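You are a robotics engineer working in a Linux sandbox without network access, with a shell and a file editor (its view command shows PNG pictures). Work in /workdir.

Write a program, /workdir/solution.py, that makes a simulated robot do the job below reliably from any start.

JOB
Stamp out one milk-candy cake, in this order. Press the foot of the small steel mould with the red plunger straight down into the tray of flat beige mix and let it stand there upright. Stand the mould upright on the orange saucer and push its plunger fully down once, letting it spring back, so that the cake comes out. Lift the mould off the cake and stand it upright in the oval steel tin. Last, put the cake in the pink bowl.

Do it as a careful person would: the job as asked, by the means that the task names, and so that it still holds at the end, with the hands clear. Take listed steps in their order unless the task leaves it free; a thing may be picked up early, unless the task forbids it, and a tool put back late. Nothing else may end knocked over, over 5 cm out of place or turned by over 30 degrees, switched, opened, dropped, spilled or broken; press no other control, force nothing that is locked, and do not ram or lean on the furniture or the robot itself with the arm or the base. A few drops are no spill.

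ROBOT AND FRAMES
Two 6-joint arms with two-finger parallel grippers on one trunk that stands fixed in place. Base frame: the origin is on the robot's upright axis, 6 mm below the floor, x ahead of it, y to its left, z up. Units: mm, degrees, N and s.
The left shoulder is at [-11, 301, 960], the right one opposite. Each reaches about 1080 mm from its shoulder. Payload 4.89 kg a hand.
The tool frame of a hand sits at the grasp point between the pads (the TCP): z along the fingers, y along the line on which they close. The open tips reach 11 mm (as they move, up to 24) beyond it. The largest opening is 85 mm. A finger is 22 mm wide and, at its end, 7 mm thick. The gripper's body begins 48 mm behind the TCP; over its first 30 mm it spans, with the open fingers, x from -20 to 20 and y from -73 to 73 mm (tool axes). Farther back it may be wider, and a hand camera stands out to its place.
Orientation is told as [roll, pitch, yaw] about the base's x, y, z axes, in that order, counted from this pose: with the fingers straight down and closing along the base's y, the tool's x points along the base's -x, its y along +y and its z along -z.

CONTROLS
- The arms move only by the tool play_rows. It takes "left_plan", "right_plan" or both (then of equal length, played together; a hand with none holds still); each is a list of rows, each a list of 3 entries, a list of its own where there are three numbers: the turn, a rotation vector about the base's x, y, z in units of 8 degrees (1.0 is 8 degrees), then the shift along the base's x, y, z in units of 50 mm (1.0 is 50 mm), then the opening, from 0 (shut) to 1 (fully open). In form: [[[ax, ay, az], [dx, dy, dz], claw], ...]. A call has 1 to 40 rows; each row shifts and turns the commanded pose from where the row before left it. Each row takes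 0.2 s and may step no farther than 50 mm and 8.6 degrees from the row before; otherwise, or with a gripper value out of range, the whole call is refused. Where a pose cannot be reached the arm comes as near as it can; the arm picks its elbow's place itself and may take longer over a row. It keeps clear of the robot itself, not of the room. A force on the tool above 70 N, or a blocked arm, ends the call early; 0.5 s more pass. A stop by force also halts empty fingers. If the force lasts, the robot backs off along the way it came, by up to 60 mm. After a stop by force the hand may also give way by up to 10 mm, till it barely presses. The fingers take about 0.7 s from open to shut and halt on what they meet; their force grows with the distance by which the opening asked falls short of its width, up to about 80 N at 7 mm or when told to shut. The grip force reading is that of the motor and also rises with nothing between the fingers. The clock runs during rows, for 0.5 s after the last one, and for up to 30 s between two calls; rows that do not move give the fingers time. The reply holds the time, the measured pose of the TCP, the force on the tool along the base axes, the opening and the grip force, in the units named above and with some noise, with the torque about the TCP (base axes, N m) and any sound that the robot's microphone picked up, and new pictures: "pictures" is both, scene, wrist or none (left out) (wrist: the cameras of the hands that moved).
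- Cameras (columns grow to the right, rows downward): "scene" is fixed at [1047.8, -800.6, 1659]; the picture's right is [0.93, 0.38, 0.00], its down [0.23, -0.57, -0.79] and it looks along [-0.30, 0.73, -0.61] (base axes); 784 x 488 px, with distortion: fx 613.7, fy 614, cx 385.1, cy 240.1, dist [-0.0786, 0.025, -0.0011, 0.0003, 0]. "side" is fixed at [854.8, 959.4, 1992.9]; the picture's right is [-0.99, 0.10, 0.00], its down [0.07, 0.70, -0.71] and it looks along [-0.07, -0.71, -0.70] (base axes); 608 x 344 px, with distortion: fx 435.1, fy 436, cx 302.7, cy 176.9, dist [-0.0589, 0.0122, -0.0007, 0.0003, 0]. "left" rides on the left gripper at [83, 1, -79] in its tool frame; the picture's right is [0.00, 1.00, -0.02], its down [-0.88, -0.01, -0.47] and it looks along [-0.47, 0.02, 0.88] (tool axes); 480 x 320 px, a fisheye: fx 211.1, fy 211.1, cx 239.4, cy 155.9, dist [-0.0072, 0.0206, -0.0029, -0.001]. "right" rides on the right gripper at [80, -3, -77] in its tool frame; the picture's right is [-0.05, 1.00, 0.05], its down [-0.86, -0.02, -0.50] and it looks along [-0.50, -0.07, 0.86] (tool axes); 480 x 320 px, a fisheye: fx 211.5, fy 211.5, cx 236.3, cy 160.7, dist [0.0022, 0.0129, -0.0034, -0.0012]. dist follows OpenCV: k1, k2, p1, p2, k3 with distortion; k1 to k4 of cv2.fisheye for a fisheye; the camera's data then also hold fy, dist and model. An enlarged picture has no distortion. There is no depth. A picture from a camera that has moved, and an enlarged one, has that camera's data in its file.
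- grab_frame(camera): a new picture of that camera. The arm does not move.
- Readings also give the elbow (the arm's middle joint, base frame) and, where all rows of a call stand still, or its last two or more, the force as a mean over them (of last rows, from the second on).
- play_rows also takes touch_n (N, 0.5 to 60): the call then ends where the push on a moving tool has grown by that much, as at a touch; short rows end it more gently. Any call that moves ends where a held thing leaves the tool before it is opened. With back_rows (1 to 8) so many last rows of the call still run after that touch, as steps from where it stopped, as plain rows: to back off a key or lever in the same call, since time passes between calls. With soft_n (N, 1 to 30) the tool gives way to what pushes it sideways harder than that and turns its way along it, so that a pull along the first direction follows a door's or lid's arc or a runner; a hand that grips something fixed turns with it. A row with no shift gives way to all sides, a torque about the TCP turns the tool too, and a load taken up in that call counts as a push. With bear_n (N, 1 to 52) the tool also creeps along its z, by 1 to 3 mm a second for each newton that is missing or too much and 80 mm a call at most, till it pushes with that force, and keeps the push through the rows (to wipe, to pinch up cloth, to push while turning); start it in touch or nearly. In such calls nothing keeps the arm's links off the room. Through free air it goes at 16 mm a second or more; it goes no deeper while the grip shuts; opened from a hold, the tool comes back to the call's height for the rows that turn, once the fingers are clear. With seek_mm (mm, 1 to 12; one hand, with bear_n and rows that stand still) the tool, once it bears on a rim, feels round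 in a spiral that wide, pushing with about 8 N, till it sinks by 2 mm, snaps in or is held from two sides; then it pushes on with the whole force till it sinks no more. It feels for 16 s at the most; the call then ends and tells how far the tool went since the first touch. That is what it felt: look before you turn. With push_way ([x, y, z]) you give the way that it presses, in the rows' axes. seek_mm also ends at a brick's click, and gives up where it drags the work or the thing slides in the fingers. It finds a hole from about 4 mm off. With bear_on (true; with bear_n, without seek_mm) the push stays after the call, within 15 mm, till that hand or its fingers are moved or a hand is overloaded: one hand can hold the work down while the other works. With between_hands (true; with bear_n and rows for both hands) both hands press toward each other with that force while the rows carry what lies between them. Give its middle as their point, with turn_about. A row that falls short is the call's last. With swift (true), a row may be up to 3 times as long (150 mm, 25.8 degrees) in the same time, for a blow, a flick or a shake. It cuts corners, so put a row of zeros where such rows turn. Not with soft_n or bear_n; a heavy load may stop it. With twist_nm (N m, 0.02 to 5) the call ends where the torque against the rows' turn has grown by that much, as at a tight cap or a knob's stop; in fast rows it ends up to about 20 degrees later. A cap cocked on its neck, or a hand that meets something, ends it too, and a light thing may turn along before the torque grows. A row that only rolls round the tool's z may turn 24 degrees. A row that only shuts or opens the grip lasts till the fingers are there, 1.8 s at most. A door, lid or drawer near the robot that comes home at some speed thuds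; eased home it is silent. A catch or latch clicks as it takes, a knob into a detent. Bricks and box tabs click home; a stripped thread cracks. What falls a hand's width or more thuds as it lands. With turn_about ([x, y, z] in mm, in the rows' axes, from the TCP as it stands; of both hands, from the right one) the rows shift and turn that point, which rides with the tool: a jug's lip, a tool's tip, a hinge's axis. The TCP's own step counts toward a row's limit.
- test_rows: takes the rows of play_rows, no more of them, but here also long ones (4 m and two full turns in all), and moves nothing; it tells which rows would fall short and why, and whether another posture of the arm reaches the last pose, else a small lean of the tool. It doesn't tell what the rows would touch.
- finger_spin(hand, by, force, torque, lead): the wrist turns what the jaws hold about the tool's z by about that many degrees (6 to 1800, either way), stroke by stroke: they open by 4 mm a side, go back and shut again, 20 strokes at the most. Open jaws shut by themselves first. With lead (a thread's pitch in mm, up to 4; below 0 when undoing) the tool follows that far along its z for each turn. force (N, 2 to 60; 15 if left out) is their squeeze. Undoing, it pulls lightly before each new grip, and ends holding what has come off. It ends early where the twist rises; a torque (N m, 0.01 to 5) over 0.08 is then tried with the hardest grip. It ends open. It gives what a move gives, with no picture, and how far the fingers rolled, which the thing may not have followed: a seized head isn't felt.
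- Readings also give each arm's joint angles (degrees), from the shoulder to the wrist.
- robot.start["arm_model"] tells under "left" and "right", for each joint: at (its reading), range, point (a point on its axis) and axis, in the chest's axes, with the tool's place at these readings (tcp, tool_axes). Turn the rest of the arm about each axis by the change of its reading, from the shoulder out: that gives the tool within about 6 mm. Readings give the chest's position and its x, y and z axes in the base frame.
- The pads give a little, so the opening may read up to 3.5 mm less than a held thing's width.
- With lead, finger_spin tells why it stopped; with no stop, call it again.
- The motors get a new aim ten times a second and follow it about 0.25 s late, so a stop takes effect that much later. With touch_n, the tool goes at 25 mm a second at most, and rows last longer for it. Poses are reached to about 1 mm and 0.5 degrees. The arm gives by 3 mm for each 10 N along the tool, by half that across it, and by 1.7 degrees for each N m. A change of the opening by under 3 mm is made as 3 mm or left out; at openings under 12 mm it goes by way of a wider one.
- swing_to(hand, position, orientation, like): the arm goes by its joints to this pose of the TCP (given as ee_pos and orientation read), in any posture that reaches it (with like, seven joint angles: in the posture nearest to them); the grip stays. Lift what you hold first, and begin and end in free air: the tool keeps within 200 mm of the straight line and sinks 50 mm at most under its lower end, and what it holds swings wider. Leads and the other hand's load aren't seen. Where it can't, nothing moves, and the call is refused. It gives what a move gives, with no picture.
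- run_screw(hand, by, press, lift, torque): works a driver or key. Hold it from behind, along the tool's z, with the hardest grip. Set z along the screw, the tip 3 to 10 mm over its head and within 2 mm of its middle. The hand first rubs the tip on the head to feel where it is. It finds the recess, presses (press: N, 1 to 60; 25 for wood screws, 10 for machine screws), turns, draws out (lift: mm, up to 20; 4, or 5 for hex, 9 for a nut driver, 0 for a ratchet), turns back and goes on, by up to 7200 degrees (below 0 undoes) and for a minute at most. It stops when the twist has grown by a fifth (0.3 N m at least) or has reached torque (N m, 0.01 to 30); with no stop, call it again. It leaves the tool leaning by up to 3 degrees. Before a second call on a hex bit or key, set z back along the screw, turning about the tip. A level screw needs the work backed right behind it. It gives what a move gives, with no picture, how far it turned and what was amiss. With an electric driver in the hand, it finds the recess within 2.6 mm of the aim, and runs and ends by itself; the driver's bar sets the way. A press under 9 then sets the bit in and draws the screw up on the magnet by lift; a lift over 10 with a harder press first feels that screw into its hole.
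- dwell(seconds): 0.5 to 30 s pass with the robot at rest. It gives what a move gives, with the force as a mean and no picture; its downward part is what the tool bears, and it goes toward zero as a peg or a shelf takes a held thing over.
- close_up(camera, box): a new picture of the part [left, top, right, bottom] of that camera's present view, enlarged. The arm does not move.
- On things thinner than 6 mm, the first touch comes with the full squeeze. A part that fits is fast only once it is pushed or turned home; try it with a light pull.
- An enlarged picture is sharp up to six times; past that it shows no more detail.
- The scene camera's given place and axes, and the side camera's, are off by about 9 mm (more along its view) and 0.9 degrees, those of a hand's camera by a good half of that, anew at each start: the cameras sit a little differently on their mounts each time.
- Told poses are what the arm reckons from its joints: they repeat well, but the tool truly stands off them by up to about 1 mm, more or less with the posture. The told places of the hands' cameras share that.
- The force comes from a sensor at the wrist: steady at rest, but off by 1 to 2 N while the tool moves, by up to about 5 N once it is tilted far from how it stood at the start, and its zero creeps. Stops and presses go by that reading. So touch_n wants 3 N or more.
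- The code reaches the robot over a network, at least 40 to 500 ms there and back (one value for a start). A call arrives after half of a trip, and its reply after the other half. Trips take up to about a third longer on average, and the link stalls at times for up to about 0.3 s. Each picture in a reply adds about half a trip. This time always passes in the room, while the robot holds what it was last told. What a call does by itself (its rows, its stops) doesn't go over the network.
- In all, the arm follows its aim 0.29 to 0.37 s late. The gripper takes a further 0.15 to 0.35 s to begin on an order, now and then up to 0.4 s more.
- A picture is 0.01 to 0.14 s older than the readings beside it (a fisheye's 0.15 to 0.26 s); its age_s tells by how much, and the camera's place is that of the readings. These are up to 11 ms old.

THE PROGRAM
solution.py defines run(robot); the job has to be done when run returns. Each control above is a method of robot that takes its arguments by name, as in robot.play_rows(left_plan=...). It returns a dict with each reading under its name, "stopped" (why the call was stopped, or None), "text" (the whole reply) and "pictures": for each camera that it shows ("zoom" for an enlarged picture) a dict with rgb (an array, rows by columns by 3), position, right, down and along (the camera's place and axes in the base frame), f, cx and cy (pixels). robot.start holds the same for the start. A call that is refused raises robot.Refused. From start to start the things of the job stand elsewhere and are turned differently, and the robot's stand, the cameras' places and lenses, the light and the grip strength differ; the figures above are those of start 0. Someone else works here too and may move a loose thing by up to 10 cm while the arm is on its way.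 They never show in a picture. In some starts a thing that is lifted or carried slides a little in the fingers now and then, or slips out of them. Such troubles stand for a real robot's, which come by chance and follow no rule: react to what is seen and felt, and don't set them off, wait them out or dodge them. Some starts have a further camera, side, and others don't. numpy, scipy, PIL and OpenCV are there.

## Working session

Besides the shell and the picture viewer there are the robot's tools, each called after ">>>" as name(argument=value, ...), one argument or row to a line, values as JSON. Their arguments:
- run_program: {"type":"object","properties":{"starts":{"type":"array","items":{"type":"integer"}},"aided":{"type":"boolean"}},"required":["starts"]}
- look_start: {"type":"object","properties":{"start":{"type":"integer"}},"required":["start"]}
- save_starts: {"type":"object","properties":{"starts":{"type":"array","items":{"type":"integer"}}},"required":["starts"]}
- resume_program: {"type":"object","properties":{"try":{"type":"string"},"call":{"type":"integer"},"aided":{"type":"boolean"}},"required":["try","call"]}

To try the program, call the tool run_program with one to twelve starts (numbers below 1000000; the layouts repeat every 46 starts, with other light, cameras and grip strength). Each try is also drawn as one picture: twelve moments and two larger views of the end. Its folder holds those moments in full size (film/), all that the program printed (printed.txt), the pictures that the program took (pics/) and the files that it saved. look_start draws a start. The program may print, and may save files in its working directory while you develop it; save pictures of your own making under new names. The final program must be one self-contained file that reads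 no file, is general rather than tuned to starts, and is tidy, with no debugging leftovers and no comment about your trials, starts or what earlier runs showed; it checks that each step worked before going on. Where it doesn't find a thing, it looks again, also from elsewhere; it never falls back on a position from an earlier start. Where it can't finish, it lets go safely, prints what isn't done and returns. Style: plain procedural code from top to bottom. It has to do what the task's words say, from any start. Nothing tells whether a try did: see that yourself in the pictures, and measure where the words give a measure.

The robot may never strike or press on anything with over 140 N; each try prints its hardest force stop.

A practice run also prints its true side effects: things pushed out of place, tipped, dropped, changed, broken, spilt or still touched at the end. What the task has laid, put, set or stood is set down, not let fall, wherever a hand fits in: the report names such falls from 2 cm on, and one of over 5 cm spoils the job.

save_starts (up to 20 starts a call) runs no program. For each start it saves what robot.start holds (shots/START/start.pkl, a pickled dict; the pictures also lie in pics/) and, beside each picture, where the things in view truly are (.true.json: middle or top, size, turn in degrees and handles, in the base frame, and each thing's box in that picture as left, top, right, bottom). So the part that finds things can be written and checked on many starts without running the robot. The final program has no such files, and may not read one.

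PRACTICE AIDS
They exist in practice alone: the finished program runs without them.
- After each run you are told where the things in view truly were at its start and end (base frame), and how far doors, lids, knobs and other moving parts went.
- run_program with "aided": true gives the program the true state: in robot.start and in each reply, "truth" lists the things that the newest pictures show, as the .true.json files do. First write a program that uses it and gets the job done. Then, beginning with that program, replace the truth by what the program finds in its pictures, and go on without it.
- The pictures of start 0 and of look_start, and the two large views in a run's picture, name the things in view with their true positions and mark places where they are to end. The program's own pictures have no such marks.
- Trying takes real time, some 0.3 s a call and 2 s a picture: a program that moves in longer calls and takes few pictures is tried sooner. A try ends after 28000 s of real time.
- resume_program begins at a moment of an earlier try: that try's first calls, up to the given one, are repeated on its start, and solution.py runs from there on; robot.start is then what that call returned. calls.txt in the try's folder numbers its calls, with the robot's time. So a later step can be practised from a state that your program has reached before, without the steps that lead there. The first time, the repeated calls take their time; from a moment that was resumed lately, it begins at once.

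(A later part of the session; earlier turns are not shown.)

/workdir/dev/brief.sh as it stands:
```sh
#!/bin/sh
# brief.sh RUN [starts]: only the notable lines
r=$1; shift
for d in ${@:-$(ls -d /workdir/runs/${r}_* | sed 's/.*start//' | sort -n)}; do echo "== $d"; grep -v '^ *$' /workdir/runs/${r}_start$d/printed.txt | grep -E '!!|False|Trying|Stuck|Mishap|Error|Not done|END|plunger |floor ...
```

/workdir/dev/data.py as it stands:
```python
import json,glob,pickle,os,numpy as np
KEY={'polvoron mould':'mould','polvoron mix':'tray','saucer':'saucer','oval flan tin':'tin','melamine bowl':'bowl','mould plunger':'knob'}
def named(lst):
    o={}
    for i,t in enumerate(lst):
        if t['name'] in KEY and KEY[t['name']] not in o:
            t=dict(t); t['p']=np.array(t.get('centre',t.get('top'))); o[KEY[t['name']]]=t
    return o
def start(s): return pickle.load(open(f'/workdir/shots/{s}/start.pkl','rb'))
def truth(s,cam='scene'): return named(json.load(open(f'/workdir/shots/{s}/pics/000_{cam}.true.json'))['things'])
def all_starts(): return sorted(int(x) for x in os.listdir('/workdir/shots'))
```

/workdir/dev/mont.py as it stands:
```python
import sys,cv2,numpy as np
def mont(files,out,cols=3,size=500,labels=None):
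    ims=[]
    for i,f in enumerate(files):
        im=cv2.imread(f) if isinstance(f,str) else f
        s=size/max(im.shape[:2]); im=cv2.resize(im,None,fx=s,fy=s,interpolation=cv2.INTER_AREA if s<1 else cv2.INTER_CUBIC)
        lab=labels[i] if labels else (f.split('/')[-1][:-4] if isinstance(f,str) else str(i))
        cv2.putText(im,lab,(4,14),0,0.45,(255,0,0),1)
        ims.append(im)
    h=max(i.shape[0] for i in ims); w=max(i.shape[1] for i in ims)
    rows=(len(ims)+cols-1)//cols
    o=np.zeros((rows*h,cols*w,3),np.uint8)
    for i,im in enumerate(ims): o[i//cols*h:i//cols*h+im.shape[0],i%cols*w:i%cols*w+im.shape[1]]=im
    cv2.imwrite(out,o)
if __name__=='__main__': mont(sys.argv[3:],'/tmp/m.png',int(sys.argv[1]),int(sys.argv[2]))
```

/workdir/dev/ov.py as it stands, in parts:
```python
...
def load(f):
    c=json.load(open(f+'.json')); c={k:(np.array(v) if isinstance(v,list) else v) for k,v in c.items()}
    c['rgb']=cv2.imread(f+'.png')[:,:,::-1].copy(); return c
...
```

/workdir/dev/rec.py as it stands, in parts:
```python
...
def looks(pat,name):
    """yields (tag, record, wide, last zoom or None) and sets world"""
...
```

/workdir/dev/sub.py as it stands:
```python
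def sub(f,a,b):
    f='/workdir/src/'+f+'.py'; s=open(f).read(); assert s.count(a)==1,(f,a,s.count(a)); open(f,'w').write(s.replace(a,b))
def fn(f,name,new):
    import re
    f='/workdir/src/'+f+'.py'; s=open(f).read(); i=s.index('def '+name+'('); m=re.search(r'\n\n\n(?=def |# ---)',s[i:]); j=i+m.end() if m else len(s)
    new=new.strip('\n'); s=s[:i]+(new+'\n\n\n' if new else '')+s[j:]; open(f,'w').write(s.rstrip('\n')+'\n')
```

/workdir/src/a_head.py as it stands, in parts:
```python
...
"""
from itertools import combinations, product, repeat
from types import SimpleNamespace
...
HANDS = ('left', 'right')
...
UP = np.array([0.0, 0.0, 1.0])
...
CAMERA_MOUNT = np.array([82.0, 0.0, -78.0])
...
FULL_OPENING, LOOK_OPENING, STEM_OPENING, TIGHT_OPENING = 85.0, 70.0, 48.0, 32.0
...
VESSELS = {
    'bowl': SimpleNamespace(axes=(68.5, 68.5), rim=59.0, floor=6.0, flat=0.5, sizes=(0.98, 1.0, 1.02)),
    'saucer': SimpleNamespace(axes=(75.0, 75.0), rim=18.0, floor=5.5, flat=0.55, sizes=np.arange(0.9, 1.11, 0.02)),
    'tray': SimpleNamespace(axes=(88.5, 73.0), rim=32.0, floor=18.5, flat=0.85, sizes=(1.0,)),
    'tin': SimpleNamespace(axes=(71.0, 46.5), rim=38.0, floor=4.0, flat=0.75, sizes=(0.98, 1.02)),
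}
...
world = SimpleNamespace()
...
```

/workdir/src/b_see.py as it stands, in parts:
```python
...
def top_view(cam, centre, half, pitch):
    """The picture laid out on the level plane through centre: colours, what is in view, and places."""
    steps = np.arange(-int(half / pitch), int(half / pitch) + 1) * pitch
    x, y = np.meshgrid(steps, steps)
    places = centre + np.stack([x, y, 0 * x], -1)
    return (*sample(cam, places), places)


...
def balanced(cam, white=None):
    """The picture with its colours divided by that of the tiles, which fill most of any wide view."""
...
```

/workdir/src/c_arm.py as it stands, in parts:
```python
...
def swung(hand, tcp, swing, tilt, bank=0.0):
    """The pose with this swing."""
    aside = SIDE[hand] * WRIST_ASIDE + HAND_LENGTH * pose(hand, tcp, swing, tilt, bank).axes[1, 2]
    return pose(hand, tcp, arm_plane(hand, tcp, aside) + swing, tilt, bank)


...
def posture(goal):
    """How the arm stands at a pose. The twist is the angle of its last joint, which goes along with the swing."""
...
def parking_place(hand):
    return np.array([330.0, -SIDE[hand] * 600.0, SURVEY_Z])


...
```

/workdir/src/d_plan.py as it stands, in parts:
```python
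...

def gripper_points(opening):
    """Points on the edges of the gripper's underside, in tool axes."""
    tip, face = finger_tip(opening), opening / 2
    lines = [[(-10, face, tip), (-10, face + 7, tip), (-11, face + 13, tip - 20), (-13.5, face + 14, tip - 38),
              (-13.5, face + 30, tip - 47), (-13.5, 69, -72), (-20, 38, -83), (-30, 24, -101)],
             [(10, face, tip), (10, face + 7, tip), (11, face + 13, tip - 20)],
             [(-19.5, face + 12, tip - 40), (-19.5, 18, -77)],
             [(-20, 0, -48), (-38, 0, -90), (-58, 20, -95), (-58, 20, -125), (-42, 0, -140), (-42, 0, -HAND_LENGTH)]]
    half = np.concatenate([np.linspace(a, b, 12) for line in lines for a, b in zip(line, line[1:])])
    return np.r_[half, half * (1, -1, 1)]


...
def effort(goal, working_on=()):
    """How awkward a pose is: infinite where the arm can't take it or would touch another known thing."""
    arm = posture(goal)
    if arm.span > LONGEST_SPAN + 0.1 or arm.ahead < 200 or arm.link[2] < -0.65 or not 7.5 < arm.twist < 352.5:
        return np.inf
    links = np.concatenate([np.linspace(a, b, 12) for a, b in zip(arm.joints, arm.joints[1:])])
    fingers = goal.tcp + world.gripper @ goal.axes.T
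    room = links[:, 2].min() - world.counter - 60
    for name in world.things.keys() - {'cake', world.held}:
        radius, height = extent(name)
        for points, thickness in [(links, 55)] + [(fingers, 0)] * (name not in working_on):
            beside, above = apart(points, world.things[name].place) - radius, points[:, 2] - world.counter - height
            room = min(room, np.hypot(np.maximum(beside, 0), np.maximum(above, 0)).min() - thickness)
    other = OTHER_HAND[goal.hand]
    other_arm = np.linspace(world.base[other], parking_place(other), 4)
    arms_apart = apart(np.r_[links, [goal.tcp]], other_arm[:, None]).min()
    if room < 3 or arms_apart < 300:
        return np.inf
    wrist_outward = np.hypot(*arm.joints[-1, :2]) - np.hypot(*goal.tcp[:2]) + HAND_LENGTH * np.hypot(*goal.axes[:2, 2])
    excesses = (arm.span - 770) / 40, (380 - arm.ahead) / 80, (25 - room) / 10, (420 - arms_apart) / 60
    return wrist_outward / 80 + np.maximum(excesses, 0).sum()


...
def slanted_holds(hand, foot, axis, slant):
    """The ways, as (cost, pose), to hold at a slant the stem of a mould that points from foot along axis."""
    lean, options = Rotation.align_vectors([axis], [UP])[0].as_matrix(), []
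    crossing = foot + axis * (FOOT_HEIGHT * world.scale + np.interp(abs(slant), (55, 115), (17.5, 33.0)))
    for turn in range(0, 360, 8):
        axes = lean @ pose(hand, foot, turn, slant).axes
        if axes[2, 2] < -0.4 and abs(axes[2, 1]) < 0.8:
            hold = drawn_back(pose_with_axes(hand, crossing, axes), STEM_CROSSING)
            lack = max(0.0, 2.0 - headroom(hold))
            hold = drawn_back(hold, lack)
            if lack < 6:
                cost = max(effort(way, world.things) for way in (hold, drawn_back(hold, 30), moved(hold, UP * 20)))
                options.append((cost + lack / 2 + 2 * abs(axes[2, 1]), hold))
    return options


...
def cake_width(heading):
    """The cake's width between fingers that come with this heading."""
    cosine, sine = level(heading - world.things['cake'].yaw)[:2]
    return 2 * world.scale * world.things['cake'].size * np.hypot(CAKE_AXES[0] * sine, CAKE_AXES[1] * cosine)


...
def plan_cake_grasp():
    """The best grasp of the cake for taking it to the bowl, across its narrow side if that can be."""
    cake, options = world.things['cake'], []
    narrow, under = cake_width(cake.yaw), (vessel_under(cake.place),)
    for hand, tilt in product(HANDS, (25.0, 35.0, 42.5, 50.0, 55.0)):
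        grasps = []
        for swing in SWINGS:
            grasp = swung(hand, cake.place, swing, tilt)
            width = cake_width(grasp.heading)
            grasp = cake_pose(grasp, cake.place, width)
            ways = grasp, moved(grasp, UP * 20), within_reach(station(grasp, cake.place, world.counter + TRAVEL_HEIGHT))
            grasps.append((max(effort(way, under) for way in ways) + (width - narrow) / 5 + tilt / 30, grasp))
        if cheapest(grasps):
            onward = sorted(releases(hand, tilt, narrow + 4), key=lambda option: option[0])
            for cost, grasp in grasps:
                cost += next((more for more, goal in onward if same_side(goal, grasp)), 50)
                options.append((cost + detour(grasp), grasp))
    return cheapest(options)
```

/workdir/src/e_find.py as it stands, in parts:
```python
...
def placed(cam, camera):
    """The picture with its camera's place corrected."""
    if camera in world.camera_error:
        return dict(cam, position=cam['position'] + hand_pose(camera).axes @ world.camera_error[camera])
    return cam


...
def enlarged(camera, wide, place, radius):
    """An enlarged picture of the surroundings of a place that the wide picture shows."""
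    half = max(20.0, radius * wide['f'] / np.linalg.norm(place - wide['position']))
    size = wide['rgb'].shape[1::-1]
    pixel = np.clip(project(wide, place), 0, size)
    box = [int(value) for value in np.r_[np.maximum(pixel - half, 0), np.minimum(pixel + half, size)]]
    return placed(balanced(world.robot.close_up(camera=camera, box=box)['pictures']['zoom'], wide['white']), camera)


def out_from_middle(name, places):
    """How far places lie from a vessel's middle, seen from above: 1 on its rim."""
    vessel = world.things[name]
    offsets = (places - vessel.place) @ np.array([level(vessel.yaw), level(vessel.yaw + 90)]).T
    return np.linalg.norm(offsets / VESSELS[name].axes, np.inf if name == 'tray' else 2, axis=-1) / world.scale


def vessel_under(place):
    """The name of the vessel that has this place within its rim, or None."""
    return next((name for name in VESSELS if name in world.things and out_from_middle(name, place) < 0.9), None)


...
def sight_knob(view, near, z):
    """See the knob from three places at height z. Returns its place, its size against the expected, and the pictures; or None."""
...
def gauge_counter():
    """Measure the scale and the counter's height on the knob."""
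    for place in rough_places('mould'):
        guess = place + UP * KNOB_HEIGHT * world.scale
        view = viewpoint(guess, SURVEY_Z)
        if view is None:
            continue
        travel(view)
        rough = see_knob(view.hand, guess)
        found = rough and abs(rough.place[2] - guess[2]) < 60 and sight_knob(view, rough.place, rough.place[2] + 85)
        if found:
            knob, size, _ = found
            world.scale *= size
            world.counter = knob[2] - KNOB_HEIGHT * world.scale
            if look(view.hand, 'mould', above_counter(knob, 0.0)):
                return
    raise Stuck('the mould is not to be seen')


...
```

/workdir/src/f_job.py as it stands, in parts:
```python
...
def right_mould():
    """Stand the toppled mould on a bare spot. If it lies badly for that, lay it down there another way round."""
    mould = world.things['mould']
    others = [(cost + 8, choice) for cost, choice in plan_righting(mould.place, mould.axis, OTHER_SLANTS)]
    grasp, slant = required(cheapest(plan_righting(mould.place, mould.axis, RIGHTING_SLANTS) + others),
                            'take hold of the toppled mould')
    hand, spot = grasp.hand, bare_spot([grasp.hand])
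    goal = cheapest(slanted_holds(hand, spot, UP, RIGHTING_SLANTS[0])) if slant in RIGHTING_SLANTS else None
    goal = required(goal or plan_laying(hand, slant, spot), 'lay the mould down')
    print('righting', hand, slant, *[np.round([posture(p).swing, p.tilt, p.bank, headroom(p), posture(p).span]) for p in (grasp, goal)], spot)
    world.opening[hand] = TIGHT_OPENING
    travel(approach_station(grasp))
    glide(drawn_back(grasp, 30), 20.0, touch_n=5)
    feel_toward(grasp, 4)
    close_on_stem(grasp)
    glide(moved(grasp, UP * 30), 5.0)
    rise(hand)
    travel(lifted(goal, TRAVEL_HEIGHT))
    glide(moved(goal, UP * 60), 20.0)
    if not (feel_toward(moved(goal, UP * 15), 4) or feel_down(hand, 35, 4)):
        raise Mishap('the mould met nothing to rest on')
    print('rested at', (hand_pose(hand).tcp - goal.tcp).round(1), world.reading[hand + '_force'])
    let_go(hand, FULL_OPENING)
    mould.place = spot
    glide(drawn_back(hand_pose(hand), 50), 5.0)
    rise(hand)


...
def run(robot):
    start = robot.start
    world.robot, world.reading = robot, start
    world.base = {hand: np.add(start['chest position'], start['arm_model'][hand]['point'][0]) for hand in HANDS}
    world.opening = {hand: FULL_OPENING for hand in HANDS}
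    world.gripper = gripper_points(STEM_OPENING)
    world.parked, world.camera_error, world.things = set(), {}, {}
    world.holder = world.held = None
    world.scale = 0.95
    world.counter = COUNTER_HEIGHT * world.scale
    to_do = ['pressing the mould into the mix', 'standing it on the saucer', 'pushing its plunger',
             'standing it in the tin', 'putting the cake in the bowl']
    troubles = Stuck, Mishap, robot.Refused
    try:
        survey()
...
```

>>> run_program(
  starts=[28,29,30,31,32,33],
  aided=true,
)

```text
start 28: the program ran to its end; ended at 401 s after 213 calls; force stops 0; side effects: none; picture: runs/017_start28/film.png
truly, at the start (base frame, mm): polvoron mould middle [669.0, -420.0, 995.0], turned 119.0 degrees; polvoron mix top [779.0, 50.0, 968.0], turned -177.0 degrees; saucer middle [743.0, 380.0, 959.0], turned -115.0 degrees; mould plunger middle [669.0, -420.0, 1060.0], slid to -0.0 (shut 0.0, open 13.0); oval flan tin middle [860.0, -362.0, 968.0], turned 66.0 degrees; melamine bowl middle [947.0, 15.0, 979.0], turned 165.0 degrees; tray of polvoron mix middle [779.0, 50.0, 965.0], turned -177.0 degrees
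truly, at the end (base frame, mm): polvoron mould middle [858.0, -361.0, 999.0], turned 165.0 degrees; polvoron mix top [779.0, 50.0, 968.0], turned -177.0 degrees; saucer middle [742.0, 384.0, 959.0], turned -118.0 degrees; mould plunger middle [858.0, -361.0, 1065.0], slid to -0.0 (shut 0.0, open 13.0); oval flan tin middle [860.0, -362.0, 968.0], turned 66.0 degrees; melamine bowl middle [947.0, 15.0, 979.0], turned 165.0 degrees
truly, parts that move: mould plunger slides from 0 (shut) to 13 (open) mm: -0 at the start, -0 to 12.9 on the way, -0 at the end; bowl cabinet right drawer slides from 0 (shut) to 352 (open) mm: 27 at the start, 27 to 27 on the way, 27 at the end; bowl cabinet left drawer slides from 0 (shut) to 352 (open) mm: 0 at the start, 0 to 0 on the way, 0 at the end; baking cabinet right drawer slides from 0 (shut) to 352 (open) mm: 0 at the start, 0 to 0 on the way, 0 at the end; sealer time dial turns from 0 (shut) to 240 (open) degrees: 0 at the start, 0 to 0 on the way, 0 at the end; baking cabinet left drawer slides from 0 (shut) to 352 (open) mm: 0 at the start, 0 to 0 on the way, 0 at the end; ice crusher crank turns from 0 (shut) to 360 (open) degrees: 0 at the start, 0 to 0 on the way, 0 at the end; ice crusher lid turns from 0 (shut) to 110 (open) degrees: -0 at the start, -0 to -0 on the way, -0 at the end

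start 29: the program ran to its end; ended at 424 s after 246 calls; force stops 0; side effects: none; picture: runs/017_start29/film.png
truly, at the start (base frame, mm): polvoron mould middle [667.0, -445.0, 963.0], turned 10.0 degrees; polvoron mix top [797.0, -24.0, 936.0], turned 173.0 degrees; saucer middle [766.0, 273.0, 927.0], turned -45.0 degrees; mould plunger middle [667.0, -445.0, 1026.0], slid to -0.0 (shut 0.0, open 13.0); oval flan tin middle [722.0, -224.0, 937.0], turned 168.0 degrees; melamine bowl middle [993.0, -57.0, 947.0], turned -165.0 degrees
truly, at the end (base frame, mm): polvoron mould middle [722.0, -224.0, 967.0], turned 80.0 degrees; polvoron mix top [797.0, -24.0, 936.0], turned 173.0 degrees; saucer middle [765.0, 273.0, 927.0], turned -46.0 degrees; mould plunger middle [722.0, -224.0, 1031.0], slid to -0.0 (shut 0.0, open 13.0); oval flan tin middle [722.0, -224.0, 937.0], turned 168.0 degrees; melamine bowl middle [993.0, -57.0, 947.0], turned -165.0 degrees
truly, parts that move: mould plunger slides from 0 (shut) to 13 (open) mm: -0 at the start, -0 to 12.6 on the way, -0 at the end; bowl cabinet right drawer slides from 0 (shut) to 343 (open) mm: 0 at the start, 0 to 0 on the way, 0 at the end; ice crusher lid turns from 0 (shut) to 110 (open) degrees: -0 at the start, -0 to -0 on the way, -0 at the end; bowl cabinet left drawer slides from 0 (shut) to 343 (open) mm: 0 at the start, 0 to 0 on the way, 0 at the end; ice crusher crank turns from 0 (shut) to 360 (open) degrees: 0 at the start, 0 to 0 on the way, 0 at the end; baking cabinet right drawer slides from 0 (shut) to 343 (open) mm: 0 at the start, 0 to 0 on the way, 0 at the end

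start 30: the program ran to its end; ended at 564 s after 259 calls; force stops 0; side effects: polvoron was dropped, not set down; polvoron cake was let fall 13 cm into its place; picture: runs/017_start30/film.png
truly, at the start (base frame, mm): polvoron mould middle [901.0, -124.0, 854.0], turned 101.0 degrees; polvoron mix top [798.0, 157.0, 830.0], turned 173.0 degrees; saucer middle [766.0, 318.0, 822.0], turned -11.0 degrees; mould plunger middle [901.0, -124.0, 911.0], slid to -0.0 (shut 0.0, open 11.0); oval flan tin middle [763.0, -345.0, 830.0], turned 103.0 degrees; melamine bowl middle [951.0, 128.0, 840.0], turned 171.0 degrees
truly, at the end (base frame, mm): polvoron mould middle [764.0, -346.0, 857.0], turned 61.0 degrees; polvoron mix top [798.0, 157.0, 830.0], turned 173.0 degrees; saucer middle [765.0, 318.0, 822.0], turned -11.0 degrees; mould plunger middle [764.0, -346.0, 915.0], slid to -0.0 (shut 0.0, open 11.0); oval flan tin middle [763.0, -345.0, 830.0], turned 103.0 degrees; melamine bowl middle [951.0, 128.0, 840.0], turned 171.0 degrees
truly, parts that move: mould plunger slides from 0 (shut) to 11 (open) mm: -0 at the start, -0 to 11.3 on the way, -0 at the end; ice crusher crank turns from 0 (shut) to 360 (open) degrees: 0 at the start, 0 to 0 on the way, 0 at the end; ice crusher lid turns from 0 (shut) to 110 (open) degrees: -0 at the start, -0 to -0 on the way, -0 at the end; bowl cabinet left drawer slides from 0 (shut) to 308 (open) mm: 37.7 at the start, 37.7 to 37.7 on the way, 37.7 at the end; baking cabinet right drawer slides from 0 (shut) to 308 (open) mm: 0 at the start, 0 to 0 on the way, 0 at the end; bowl cabinet right drawer slides from 0 (shut) to 308 (open) mm: 0 at the start, 0 to 0 on the way, 0 at the end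; sealer time dial turns from 0 (shut) to 240 (open) degrees: 0 at the start, 0 to 0 on the way, 0 at the end

start 31: the program ran to its end; ended at 423 s after 241 calls; force stops 0; side effects: none; picture: runs/017_start31/film.png
truly, at the start (base frame, mm): polvoron mould middle [819.0, 361.0, 982.0], turned 25.0 degrees; polvoron mix top [571.0, 672.0, 955.0], turned -130.0 degrees; saucer middle [255.0, 828.0, 946.0], turned -177.0 degrees; mould plunger middle [819.0, 361.0, 1047.0], slid to -0.0 (shut 0.0, open 13.0); oval flan tin middle [637.0, 362.0, 955.0], turned -78.0 degrees; melamine bowl middle [738.0, 754.0, 966.0], turned -142.0 degrees
truly, at the end (base frame, mm): polvoron mould middle [635.0, 355.0, 986.0], turned -131.0 degrees; polvoron mix top [571.0, 672.0, 955.0], turned -130.0 degrees; saucer middle [255.0, 828.0, 946.0], turned -177.0 degrees; mould plunger middle [635.0, 355.0, 1052.0], slid to -0.0 (shut 0.0, open 13.0); oval flan tin middle [637.0, 362.0, 955.0], turned -78.0 degrees; melamine bowl middle [738.0, 754.0, 966.0], turned -142.0 degrees; tray of polvoron mix middle [571.0, 672.0, 952.0], turned -130.0 degrees
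truly, parts that move: mould plunger slides from 0 (shut) to 13 (open) mm: -0 at the start, -0 to 12.9 on the way, -0 at the end; bowl cabinet right drawer slides from 0 (shut) to 353 (open) mm: 42.7 at the start, 42.7 to 42.7 on the way, 42.7 at the end; ice crusher lid turns from 0 (shut) to 110 (open) degrees: -0 at the start, -0 to -0 on the way, -0 at the end; ice crusher crank turns from 0 (shut) to 360 (open) degrees: 0 at the start, 0 to 0 on the way, 0 at the end; bowl cabinet left drawer slides from 0 (shut) to 353 (open) mm: 0 at the start, 0 to 0 on the way, 0 at the end; baking cabinet right drawer slides from 0 (shut) to 353 (open) mm: 0 at the start, 0 to 0 on the way, 0 at the end; sealer time dial turns from 0 (shut) to 240 (open) degrees: 0 at the start, 0 to 0 on the way, 0 at the end; baking cabinet left drawer slides from 0 (shut) to 353 (open) mm: 60.9 at the start, 60.9 to 60.9 on the way, 60.9 at the end

start 32: the program ran to its end; ended at 384 s after 225 calls; force stops 0; side effects: polvoron was dropped, not set down; polvoron cake was let fall 13 cm into its place; picture: runs/017_start32/film.png
truly, at the start (base frame, mm): polvoron mould middle [730.0, -83.0, 963.0], turned -83.0 degrees; polvoron mix top [884.0, 136.0, 937.0], turned 178.0 degrees; saucer middle [789.0, 356.0, 928.0], turned -16.0 degrees; mould plunger middle [730.0, -83.0, 1028.0], slid to -0.0 (shut 0.0, open 13.0); oval flan tin middle [829.0, -305.0, 937.0], turned -161.0 degrees; melamine bowl middle [1059.0, 104.0, 948.0], turned -173.0 degrees
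truly, at the end (base frame, mm): polvoron mould middle [830.0, -306.0, 968.0], turned 64.0 degrees; polvoron mix top [884.0, 136.0, 937.0], turned 178.0 degrees; saucer middle [786.0, 357.0, 928.0], turned -17.0 degrees; mould plunger middle [830.0, -306.0, 1032.0], slid to -0.0 (shut 0.0, open 13.0); oval flan tin middle [829.0, -305.0, 937.0], turned -161.0 degrees; melamine bowl middle [1060.0, 103.0, 948.0], turned -173.0 degrees
truly, parts that move: mould plunger slides from 0 (shut) to 13 (open) mm: -0 at the start, -0 to 12.7 on the way, -0 at the end; ice crusher lid turns from 0 (shut) to 110 (open) degrees: -0 at the start, -0 to -0 on the way, -0 at the end; bowl cabinet right drawer slides from 0 (shut) to 346 (open) mm: 0 at the start, 0 to 0 on the way, 0 at the end; bowl cabinet left drawer slides from 0 (shut) to 346 (open) mm: 0 at the start, 0 to 0 on the way, 0 at the end; ice crusher crank turns from 0 (shut) to 360 (open) degrees: 0 at the start, 0 to 0 on the way, 0 at the end; baking cabinet right drawer slides from 0 (shut) to 346 (open) mm: 0 at the start, 0 to 0 on the way, 0 at the end

start 33: the program ran to its end; ended at 105 s after 47 calls; force stops 0; side effects: none; picture: runs/017_start33/film.png
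truly, at the start (base frame, mm): polvoron mould middle [815.0, -196.0, 850.0], turned -49.0 degrees; polvoron mix top [751.0, 183.0, 827.0], turned 176.0 degrees; saucer middle [663.0, 359.0, 819.0], turned -27.0 degrees; mould plunger middle [815.0, -196.0, 907.0], slid to -0.0 (shut 0.0, open 11.0); oval flan tin middle [761.0, -13.0, 827.0], turned -83.0 degrees; melamine bowl middle [969.0, 161.0, 837.0], turned -67.0 degrees; tray of polvoron mix middle [751.0, 183.0, 825.0], turned 176.0 degrees
truly, at the end (base frame, mm): polvoron mould middle [815.0, -196.0, 850.0], turned -49.0 degrees; polvoron mix top [751.0, 183.0, 827.0], turned 176.0 degrees; saucer middle [663.0, 359.0, 819.0], turned -27.0 degrees; mould plunger middle [815.0, -196.0, 907.0], slid to -0.0 (shut 0.0, open 11.0); oval flan tin middle [761.0, -13.0, 827.0], turned -83.0 degrees; melamine bowl middle [969.0, 161.0, 837.0], turned -67.0 degrees
truly, parts that move: mould plunger slides from 0 (shut) to 11 (open) mm: -0 at the start, -0 to -0 on the way, -0 at the end; ice crusher lid turns from 0 (shut) to 110 (open) degrees: -0 at the start, -0 to -0 on the way, -0 at the end; ice crusher crank turns from 0 (shut) to 360 (open) degrees: 0 at the start, 0 to 0 on the way, 0 at the end
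```

```bash
cd /workdir && sh dev/brief.sh 017 | grep -vE 'test drop|bare_spot|^plunger|^floor|release at' | sed 's/| knob err.* ang/ang/; s/{.*}//'; grep -H "look . cake" runs/017_*/printed.txt | cut -c10-125 | sed 's/printed.txt://' | awk '{a[$1]=a[$1]"\n"$0; n[$1]++; last[$1]=$0} END{for(k in a) print n[k], last[k]}'
```

```text
== 28
DROPPED tray [ 758.7   51.4 1118. ] 23.0
DROPPED cake [ 764.   321.1 1118.3]
  !! saucer moved [743. 380. 959.] -> [742. 384. 959.] tilt 0 calls 153..174
release left 25.0 25.0 [ 4.  -0.3  1.5]
END calls 213 pics 73 t 400.5 scale 1.029 counter 948.4  cpu 28
== 29
DROPPED saucer [ 785.9  -22.4 1088.4] 0.0
   87 axis n3 knob [889.1 -65.3  34. ] a [ 75.  -66.   -4.2] sc 0.41 ang 0.9 stem err [ 0.1  2.4 -2.3]
righting right 74 [307. -19.  17.   2. 770.] [315.  62.   0.  36. 408.] [ 686.6 -395.   918.4]
rested at [-0.9 -0.6  4.4] [-2.5, 0.4, -0.3]
  !! mould moved [842. -25. 957.] -> [ 677. -389.  963.] tilt 0 calls 89..106
   116 axis n3 knob [ 675.9 -389.6  106.8] a [ -0.8  -0.5 100. ] sc 0.34 ang 0.6 stem err [-0.6 -0.3 -1.4]
DROPPED cake [ 775.9  238.  1088.9]
release right 25.0 27.5 [10.8  5.3  6.4]
END calls 246 pics 96 t 423.5 scale 0.995 counter 918.4  cpu 33
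== 30
DROPPED saucer [789.  151.8 982.8] 0.0
   91 axis n3 knob [888.6 176.3  26.5] a [ 97.9   9.3 -18.3] sc 0.48 ang 1.0 stem err [1.4 0.7 2.2]
righting left -100 [193.   1.   1.   8. 728.] [ 50.  -4.  -2.   9. 767.] [806.4 -20.7 811.9]
rested at [0.6 0.2 0.9] [0.5, 0.1, 1.6]
  !! mould moved [831. 170. 846.] -> [818. -17. 831.] tilt 96 calls 93..110
   120 axis n3 knob [769.7 -44.6  15.1] a [-87.4 -47.9  -8.1] sc 0.35 ang 1.1 stem err [ 1.4 -0.7  1.5]
righting left 62 [238. -33.  -1.   7. 710.] [ 46.  62.   0.  33. 705.] [ 806.4 -120.7  811.9]
rested at [ 0.3  0.4 -1.3] [-1.8, 1.6, 1.3]
  !! mould moved [818. -17. 831.] -> [ 807. -120.  854.] tilt 0 calls 126..150
   161 axis n3 knob [ 809.4 -117.7   99.5] a [  0.5   1.5 100. ] sc 0.37 ang 0.9 stem err [2.1 1.4 0.5]
DROPPED cake [865.9 216.6 982.2]
Not done: putting the cake in the bowl; no arm can take hold of the cake.
END calls 259 pics 98 t 564.2 scale 0.896 counter 811.9  cpu 31
== 31
Trying again, because stopped in row 8 (left hand): the held thing left the tool; the commanded pose is now the measured one
   83 axis n3 knob [354.3 912.3  30. ] a [ 24.8 -96.9  -1.8] sc 0.37 ang 1.7 stem err [-0.1 -0.3  1.3]
righting left 62 [214. -29.   4.  17. 454.] [ 28.  62.   0.  11. 404.] [703.3 527.8 935.6]
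rested at [-0.  -0.1  0.6] [0.5, 0.2, -1.2]
  !! mould moved [339. 976. 966.] -> [705. 530. 982.] tilt 0 calls 85..105
   115 axis n3 knob [706.5 532.3 111.9] a [  0.4   2.4 100. ] sc 0.27 ang 1.4 stem err [1.2 0.9 0.1]
DROPPED tin [ 261.1  818.8 1105.4] 23.5
DROPPED cake [ 314.6  815.6 1105.4]
release left 25.0 22.5 [0.  0.  2.4]
END calls 241 pics 96 t 423.0 scale 1.028 counter 935.6  cpu 30
== 32
DROPPED tin [ 778.2  354.  1085.4] 0.0
  !! saucer moved [789. 356. 928.] -> [786. 355. 928.] tilt 0 calls 109..117
   127 axis n3 knob [683.8 333.2  30.7] a [-99.9   1.3   3.3] sc 0.52 ang 1.6 stem err [-0.8  1.3 -1.3]
righting left 62 [170. -26.  13.   3. 496.] [ 32.  62.   0.  36. 612.] [778.8 -45.8 915.3]
rested at [ 0.  -0.6  1.2] [-0.5, -0.5, 1.3]
  !! mould moved [748. 331. 946.] -> [775. -46. 963.] tilt 0 calls 129..145
   156 axis n3 knob [775.3 -46.2 111.5] a [ -0.1  -2.4 100. ] sc 0.44 ang 1.4 stem err [ 0.3  1.2 -0.6]
DROPPED cake [ 973.   171.1 1085.4]
Not done: putting the cake in the bowl; no arm can take hold of the cake.
END calls 225 pics 88 t 383.8 scale 1.013 counter 915.3  cpu 25
== 33
Not done: pressing the mould into the mix, standing it on the saucer, pushing its plunger, standing it in the tin, putting the cake in the bowl; the mould is not to be seen.
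END calls 47 pics 24 t 104.9 scale 0.836 counter 775.1  cpu 10
3 start30/   257 look l cake True sw38 t45 h468 [830.5 261.  811.9] yaw 56 sc 0.86 sz 0.970 d 56.8
6 start31/   238 look l cake True sw14 t23 h169 [739.4 755.7 941.7] yaw 24 sc 0.90 sz 0.970 d 3.5
4 start32/   223 look l cake True sw340 t45 h364 [1000.   158.5  915.3] yaw 120 sc 0.73 sz 0.940 d 29.8
6 start28/   209 look l cake True sw15 t25 h170 [950.7  14.6 954.6] yaw 172 sc 0.89 sz 0.940 d 3.6
6 start29/   243 look r cake True sw14 t28 h170 [1001.9  -52.5  924.3] yaw 124 sc 0.90 sz 0.970 d 10.5
```

```bash
cd /workdir; grep -E 'grab|close' runs/017_start33/calls.txt | awk '{printf "%s:%s ", $1, substr($4,1,1)}'; ls runs/017_start33/pics/*.png | head -14; python3 dev/mont.py 4 400 $(ls runs/017_start33/pics/*.png | grep -v /000_ | head -12)
```

```text
3:g 4:g 5:g 6:g 7:g 10:g 11:c 12:c 13:g 15:g 16:c 18:g 20:g 21:c 26:g 27:c 29:g 30:c 32:g 36:g 38:g 39:c 41:g 45:g runs/017_start33/pics/000_left.png
runs/017_start33/pics/000_right.png
runs/017_start33/pics/000_scene.png
runs/017_start33/pics/000_side.png
runs/017_start33/pics/004_scene.png
runs/017_start33/pics/005_scene.png
runs/017_start33/pics/006_scene.png
runs/017_start33/pics/007_scene.png
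runs/017_start33/pics/008_scene.png
runs/017_start33/pics/012_right.png
runs/017_start33/pics/013_zoom.png
runs/017_start33/pics/014_zoom.png
runs/017_start33/pics/015_side.png
runs/017_start33/pics/018_right.png
```

View /tmp/m.png

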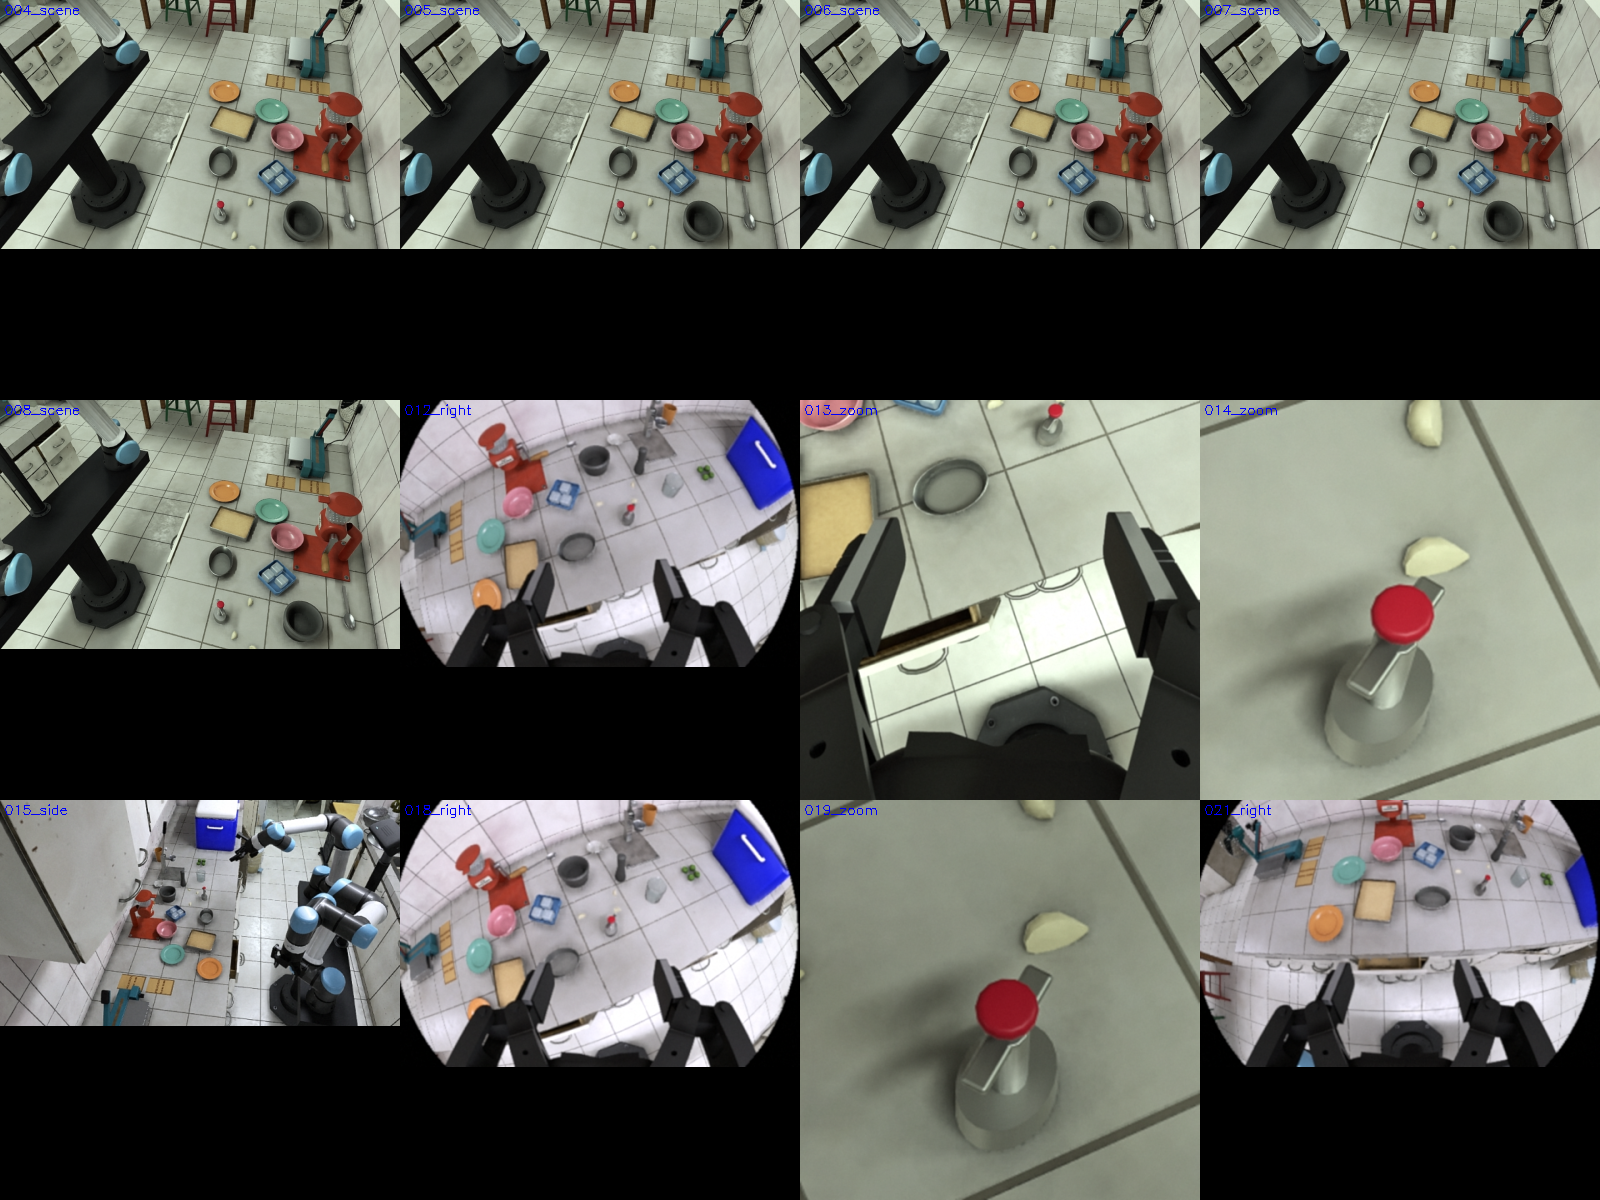

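```bash
cd /workdir && cat > /tmp/a.py <<'E'
exec(open('/workdir/dev/rec.py').read())
np.set_printoptions(precision=2)
G={}
for tag,L,w,z in looks('013*,014*,016*,017*','mould,cake'):
    if z is None or not L['ok']: continue
    p=L['things'][L['name']].place+UP*(90 if L['name']=='mould' else 10)
    (a,sa,_),(b,sb,_)=top_view(w,p,35,2),top_view(z,p,35,2); s=sa&sb
    g=b[s].mean(0)/a[s].mean(0)
    o=np.r_[g.mean(),g/g.mean()]
    if L['name']=='cake':
        hsv=lambda c: np.median(cv2.cvtColor(top_view(c,p,8,1)[0],cv2.COLOR_RGB2HSV).reshape(-1,3),0)
        G.setdefault(tag.split(':')[0],{})['cake']=(hsv(w),hsv(z))
    else: G.setdefault(tag.split(':')[0],{}).setdefault(L['hand'],[]).append(o)
for k,v in G.items(): print(k,*[f"{h[0]} {np.median(v[h],0)} sd{np.std(v[h],0)[0]:.2f}" for h in HANDS if h in v],*v.get('cake',()))
E
python3 /tmp/a.py; cat dev/t1.py | head -40
```

```text
013_1 l [0.85 1.03 1.04 0.93] sd0.08 r [0.97 0.98 1.09 0.93] sd0.00 [38.16  0.49  1.14] [40.3   0.57  1.13]
013_101 l [0.82 1.04 0.93 1.03] sd0.06 [31.38  0.4   1.12] [16.44  0.39  0.9 ]
013_148 r [0.87 0.95 1.02 1.03] sd0.07 [35.9   0.38  0.96] [33.96  0.4   0.84]
013_25 l [0.8  1.06 1.   0.95] sd0.07 r [0.92 1.   1.04 0.95] sd0.03 [42.97  0.41  1.05] [39.01  0.52  0.9 ]
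013_3 l [0.83 1.   0.99 1.  ] sd0.05 r [0.88 1.   1.04 0.96] sd0.00 [24.5   0.42  0.71] [23.07  0.41  0.53]
013_4 l [1.02 0.98 0.94 1.08] sd0.07 r [0.97 0.98 0.94 1.08] sd0.06 [37.54  0.43  1.06] [25.79  0.4   0.93]
013_5 l [0.85 0.97 1.07 0.96] sd0.07 [32.27  0.34  1.08] [42.8   0.36  0.89]
013_54 r [0.86 0.98 1.08 0.93] sd0.05 [24.51  0.37  0.9 ] [38.61  0.4   0.72]
013_6 l [0.76 1.08 0.97 0.95] sd0.04 r [0.85 1.01 0.99 1.  ] sd0.09 [30.   0.4  1. ] [27.01  0.41  0.8 ]
013_7 l [0.78 1.04 0.96 1.  ] sd0.09 r [0.75 1.08 0.98 0.94] sd0.06 [33.21  0.46  1.14] [26.57  0.5   0.99]
014_11 l [0.8  1.01 1.05 0.93] sd0.05 [42.94  0.41  1.25] [49.05  0.54  1.02]
014_12 r [0.91 1.02 1.03 0.95] sd0.06 [29.3   0.36  1.09] [35.12  0.43  0.81]
014_13 l [0.84 1.   1.01 0.99] sd0.02 r [0.76 0.97 1.02 1.01] sd0.00
014_14 r [0.88 1.04 0.96 1.01] sd0.05 [40.75  0.35  1.26] [39.28  0.42  1.01]
014_15 l [0.8  1.05 0.96 0.99] sd0.04 [27.72  0.43  1.12] [20.14  0.45  0.9 ]
014_16 r [0.82 1.06 1.   0.94] sd0.08 [42.87  0.38  1.15] [38.88  0.5   1.  ]
014_18 l [0.72 1.04 1.   0.96] sd0.04 r [0.77 0.98 1.06 0.97] sd0.00 [32.47  0.4   1.08] [28.95  0.48  0.95]
014_19 l [0.87 1.08 1.04 0.88] sd0.02
014_25 l [0.83 1.06 1.   0.95] sd0.05 r [0.88 1.01 1.04 0.95] sd0.04 [42.52  0.4   1.16] [38.48  0.51  1.13]
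014_3 l [0.86 1.   0.99 1.  ] sd0.05 [28.93  0.37  0.91] [26.89  0.37  0.71]
014_6 l [0.73 1.08 0.97 0.95] sd0.04 r [0.79 1.02 0.99 0.99] sd0.12 [29.76  0.39  1.08] [25.52  0.42  0.87]
014_7 r [0.76 1.08 0.98 0.94] sd0.06 [33.75  0.45  1.15] [26.59  0.5   1.01]
016_20 l [0.95 0.98 1.04 0.98] sd0.05 r [0.89 1.   1.01 1.  ] sd0.07 [28.31  0.3   0.89] [35.7   0.32  0.78]
016_22 l [0.98 0.99 1.08 0.94] sd0.07 [45.68  0.38  1.05] [56.84  0.44  0.99]
016_26 r [0.79 1.09 0.99 0.92] sd0.04
016_27 l [0.77 1.02 0.98 1.  ] sd0.04 r [0.74 1.   0.99 1.01] sd0.04 [34.06  0.35  0.97] [28.84  0.36  0.74]
016_28 l [0.69 1.1  0.96 0.94] sd0.02 r [0.86 1.03 0.96 1.01] sd0.03
016_29 r [0.92 1.02 0.98 1.  ] sd0.05
017_28 l [0.71 1.1  0.96 0.95] sd0.06 r [0.78 1.03 0.97 0.99] sd0.06 [40.69  0.45  1.03] [31.91  0.53  0.84]
017_29 r [0.9  1.03 0.98 0.99] sd0.06 [34.74  0.43  0.76] [32.46  0.43  0.59]
017_30 l [0.91 1.   0.97 1.03] sd0.06 r [0.81 1.06 0.95 0.99] sd0.00 [43.93  0.41  1.05] [36.19  0.42  0.95]
017_31 l [0.8  1.04 0.99 0.97] sd0.09 [40.95  0.44  1.1 ] [36.39  0.51  0.94]
017_32 l [0.85 1.03 0.96 1.01] sd0.05 r [0.79 1.04 0.99 0.97] sd0.06 [31.12  0.42  0.98] [22.55  0.43  0.88]
exec(open('/workdir/dev/rec.py').read())
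camn=sys.argv[1]
world.base={'left':np.array([60,420,960.]),'right':np.array([60,-420,960.])}
for s in (map(int,sys.argv[2:]) if sys.argv[2:] else all_starts()):
    t0=time.time(); world.things={}
    d=start(s); T=truth(s); cam=balanced(d['pictures'][camn])
    world.scale=0.95; world.counter=927*0.95
    overviews=lambda: [cam]
    try: gauge_counter_roughly()
    except Stuck: print(s,'no bowl'); continue
    b=world.things['bowl']
    o=f"{s:2d} dz {world.counter-T['mould']['foot_top_z'][0]:4.0f} bowl {b.score:.2f} {apart(b.place,T['bowl']['p']):3.0f}"
    F=world.things
    for n in ('saucer','tray','tin'):
        f=F[n]=match_shape(cam,n,b.place,800,3.0)
        c2=dict(cam,rgb=cam['rgb'].copy()); u=project(cam,f.place+UP*25+outline((110,110),0)[0]).astype(np.int32); cv2.fillPoly(c2['rgb'],[u],(1,1,1))
        g=match_shape(c2,n,b.place,800,3.0)
        o+=f" | {n} {f.score:.2f} ({g.score:.2f}) {apart(f.place,T[n]['p']):3.0f}"
    ks=knob_candidates(cam,np.array([700,0,world.counter]),1200,109.5*world.scale)
    o+=' | knob '+' '.join(f"{apart(p,T['knob']['p']):.0f}" for p in ks[:2])
    print(o,f'{time.time()-t0:.0f}s',flush=True)
```

```bash
cd /workdir && cat > /tmp/e.py <<'E'
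exec(open('/workdir/dev/sub.py').read())
sub('e_find','''    """An enlarged picture of the surroundings of a place that the wide picture shows."""''','''    """An enlarged picture of the surroundings of a place that the wide picture shows, with the same colours."""''')
sub('e_find',"""    return placed(balanced(world.robot.close_up(camera=camera, box=box)['pictures']['zoom'], wide['white']), camera)
""","""    close = placed(world.robot.close_up(camera=camera, box=box)['pictures']['zoom'], camera)
    colour, wanted = (top_view(cam, place, 40, 2.0)[0].mean((0, 1)) + 1e-3 for cam in (close, wide))
    return balanced(close, colour / wanted)
""")
sub('e_find',"abs(rough.place[2] - guess[2]) < 60 and sight_knob(view, rough.place, rough.place[2] + 85)","abs(rough.place[2] - guess[2]) < 140 and sight_knob(view, rough.place, max(rough.place[2], guess[2]) + 85)")
fn('d_plan','headroom','''
def headroom(goal, opening):
    """How far the hand and its camera stay above the counter and the vessels' floors and walls."""
    underside = gripper_points(round(opening))
    camera = CAMERA_MOUNT + np.array(list(product((-18, 18), repeat=3)))
    points = goal.tcp + np.r_[underside, underside * (-1, 1, 1), camera] @ goal.axes.T
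    ground = [np.interp(out_from_middle(name, points), (shape.flat, 0.93, 1.05, 1.06), (shape.floor, shape.rim, shape.rim, 0))
              for name, shape in VESSELS.items()]
    return (points[:, 2] - world.counter - np.max(ground, 0) * world.scale).min()
''')
sub('d_plan',"headroom(hold))","headroom(hold, TIGHT_OPENING))")
sub('f_job',"headroom(p),","headroom(p, 32),")
sub('d_plan',"def gripper_points(opening):","@cache\ndef gripper_points(opening):")
sub('a_head',"from itertools","from functools import cache\nfrom itertools")
sub('d_plan',"world.gripper @","gripper_points(STEM_OPENING) @")
sub('f_job',"    world.gripper = gripper_points(STEM_OPENING)\n","")
sub('d_plan',"    narrow, under = cake_width(cake.yaw), (vessel_under(cake.place),)\n","    narrow = cake_width(cake.yaw)\n")
sub('d_plan',"""            grasps.append((max(effort(way, under) for way in ways) + (width - narrow) / 5 + tilt / 30, grasp))
""","""            cost = max(effort(way, VESSELS) for way in ways) + (width - narrow) / 5 + tilt / 30
            lack = max(0.0, -headroom(grasp, width + 12))
            if lack < 20:
                grasps.append((cost + lack, grasp))
""")
E
python3 /tmp/e.py; cat > /tmp/a.py <<'E'
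exec(open('/workdir/dev/rec.py').read())
world.base={'left':np.array([60,420,960.]),'right':np.array([60,-420,960.])}
def at(p):
    world.reading[p.hand+'_ee_pos']=p.tcp; world.reading[p.hand+'_orientation']=Rotation.from_matrix(p.axes@np.diag([-1.,1,-1])).as_euler('xyz',degrees=True)
for s in (30,32):
    L=pickle.load(open(f'/workdir/runs/017_start{s}/looks.pkl','rb'))[-1]
    world.counter,world.scale,world.things=L['counter'],L['scale'],dict(L['things']); world.reading={}; world.parked=set(HANDS); world.holder=world.held=None
    for h in HANDS: at(swung(h,parking_place(h),180,0))
    t0=time.time(); g=plan_cake_grasp(); print(s,g and (g.hand,posture(g).swing,g.tilt,cake_width(g.heading),headroom(g,cake_width(g.heading)+12)),time.time()-t0)
E
python3 /tmp/a.py; python3 dev/t5.py 0 5 16 21 23 | cut -c90-; python3 dev/mont.py 2 500 $(ls runs/017_start30/pics/*zoom.png | tail -1) $(ls runs/017_start32/pics/*zoom.png | tail -1)
```

```text
30 ('left', np.float64(327.72248614573175), 25.0, np.float64(38.545366359889755), np.float64(2.661561399638231)) 6.517458438873291
32 None 0.3306314945220947
45/784 | C r14/42/788 w36>r14/35/812 off 0 fall 14 1+4s
/760 | C l81/25/379 w34>l14/25/717 off 4 fall 2 1+5s
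14/45/787 | C r-63/25/409 w34>r-14/22/788 off 4 fall 2 1+6s
r-14/45/684 | C r-135/25/350 w38>r-14/20/570 off 8 fall 3 1+5s
14/45/792 | C r-75/25/267 w35>r-14/22/645 off 4 fall 2 1+5s
```

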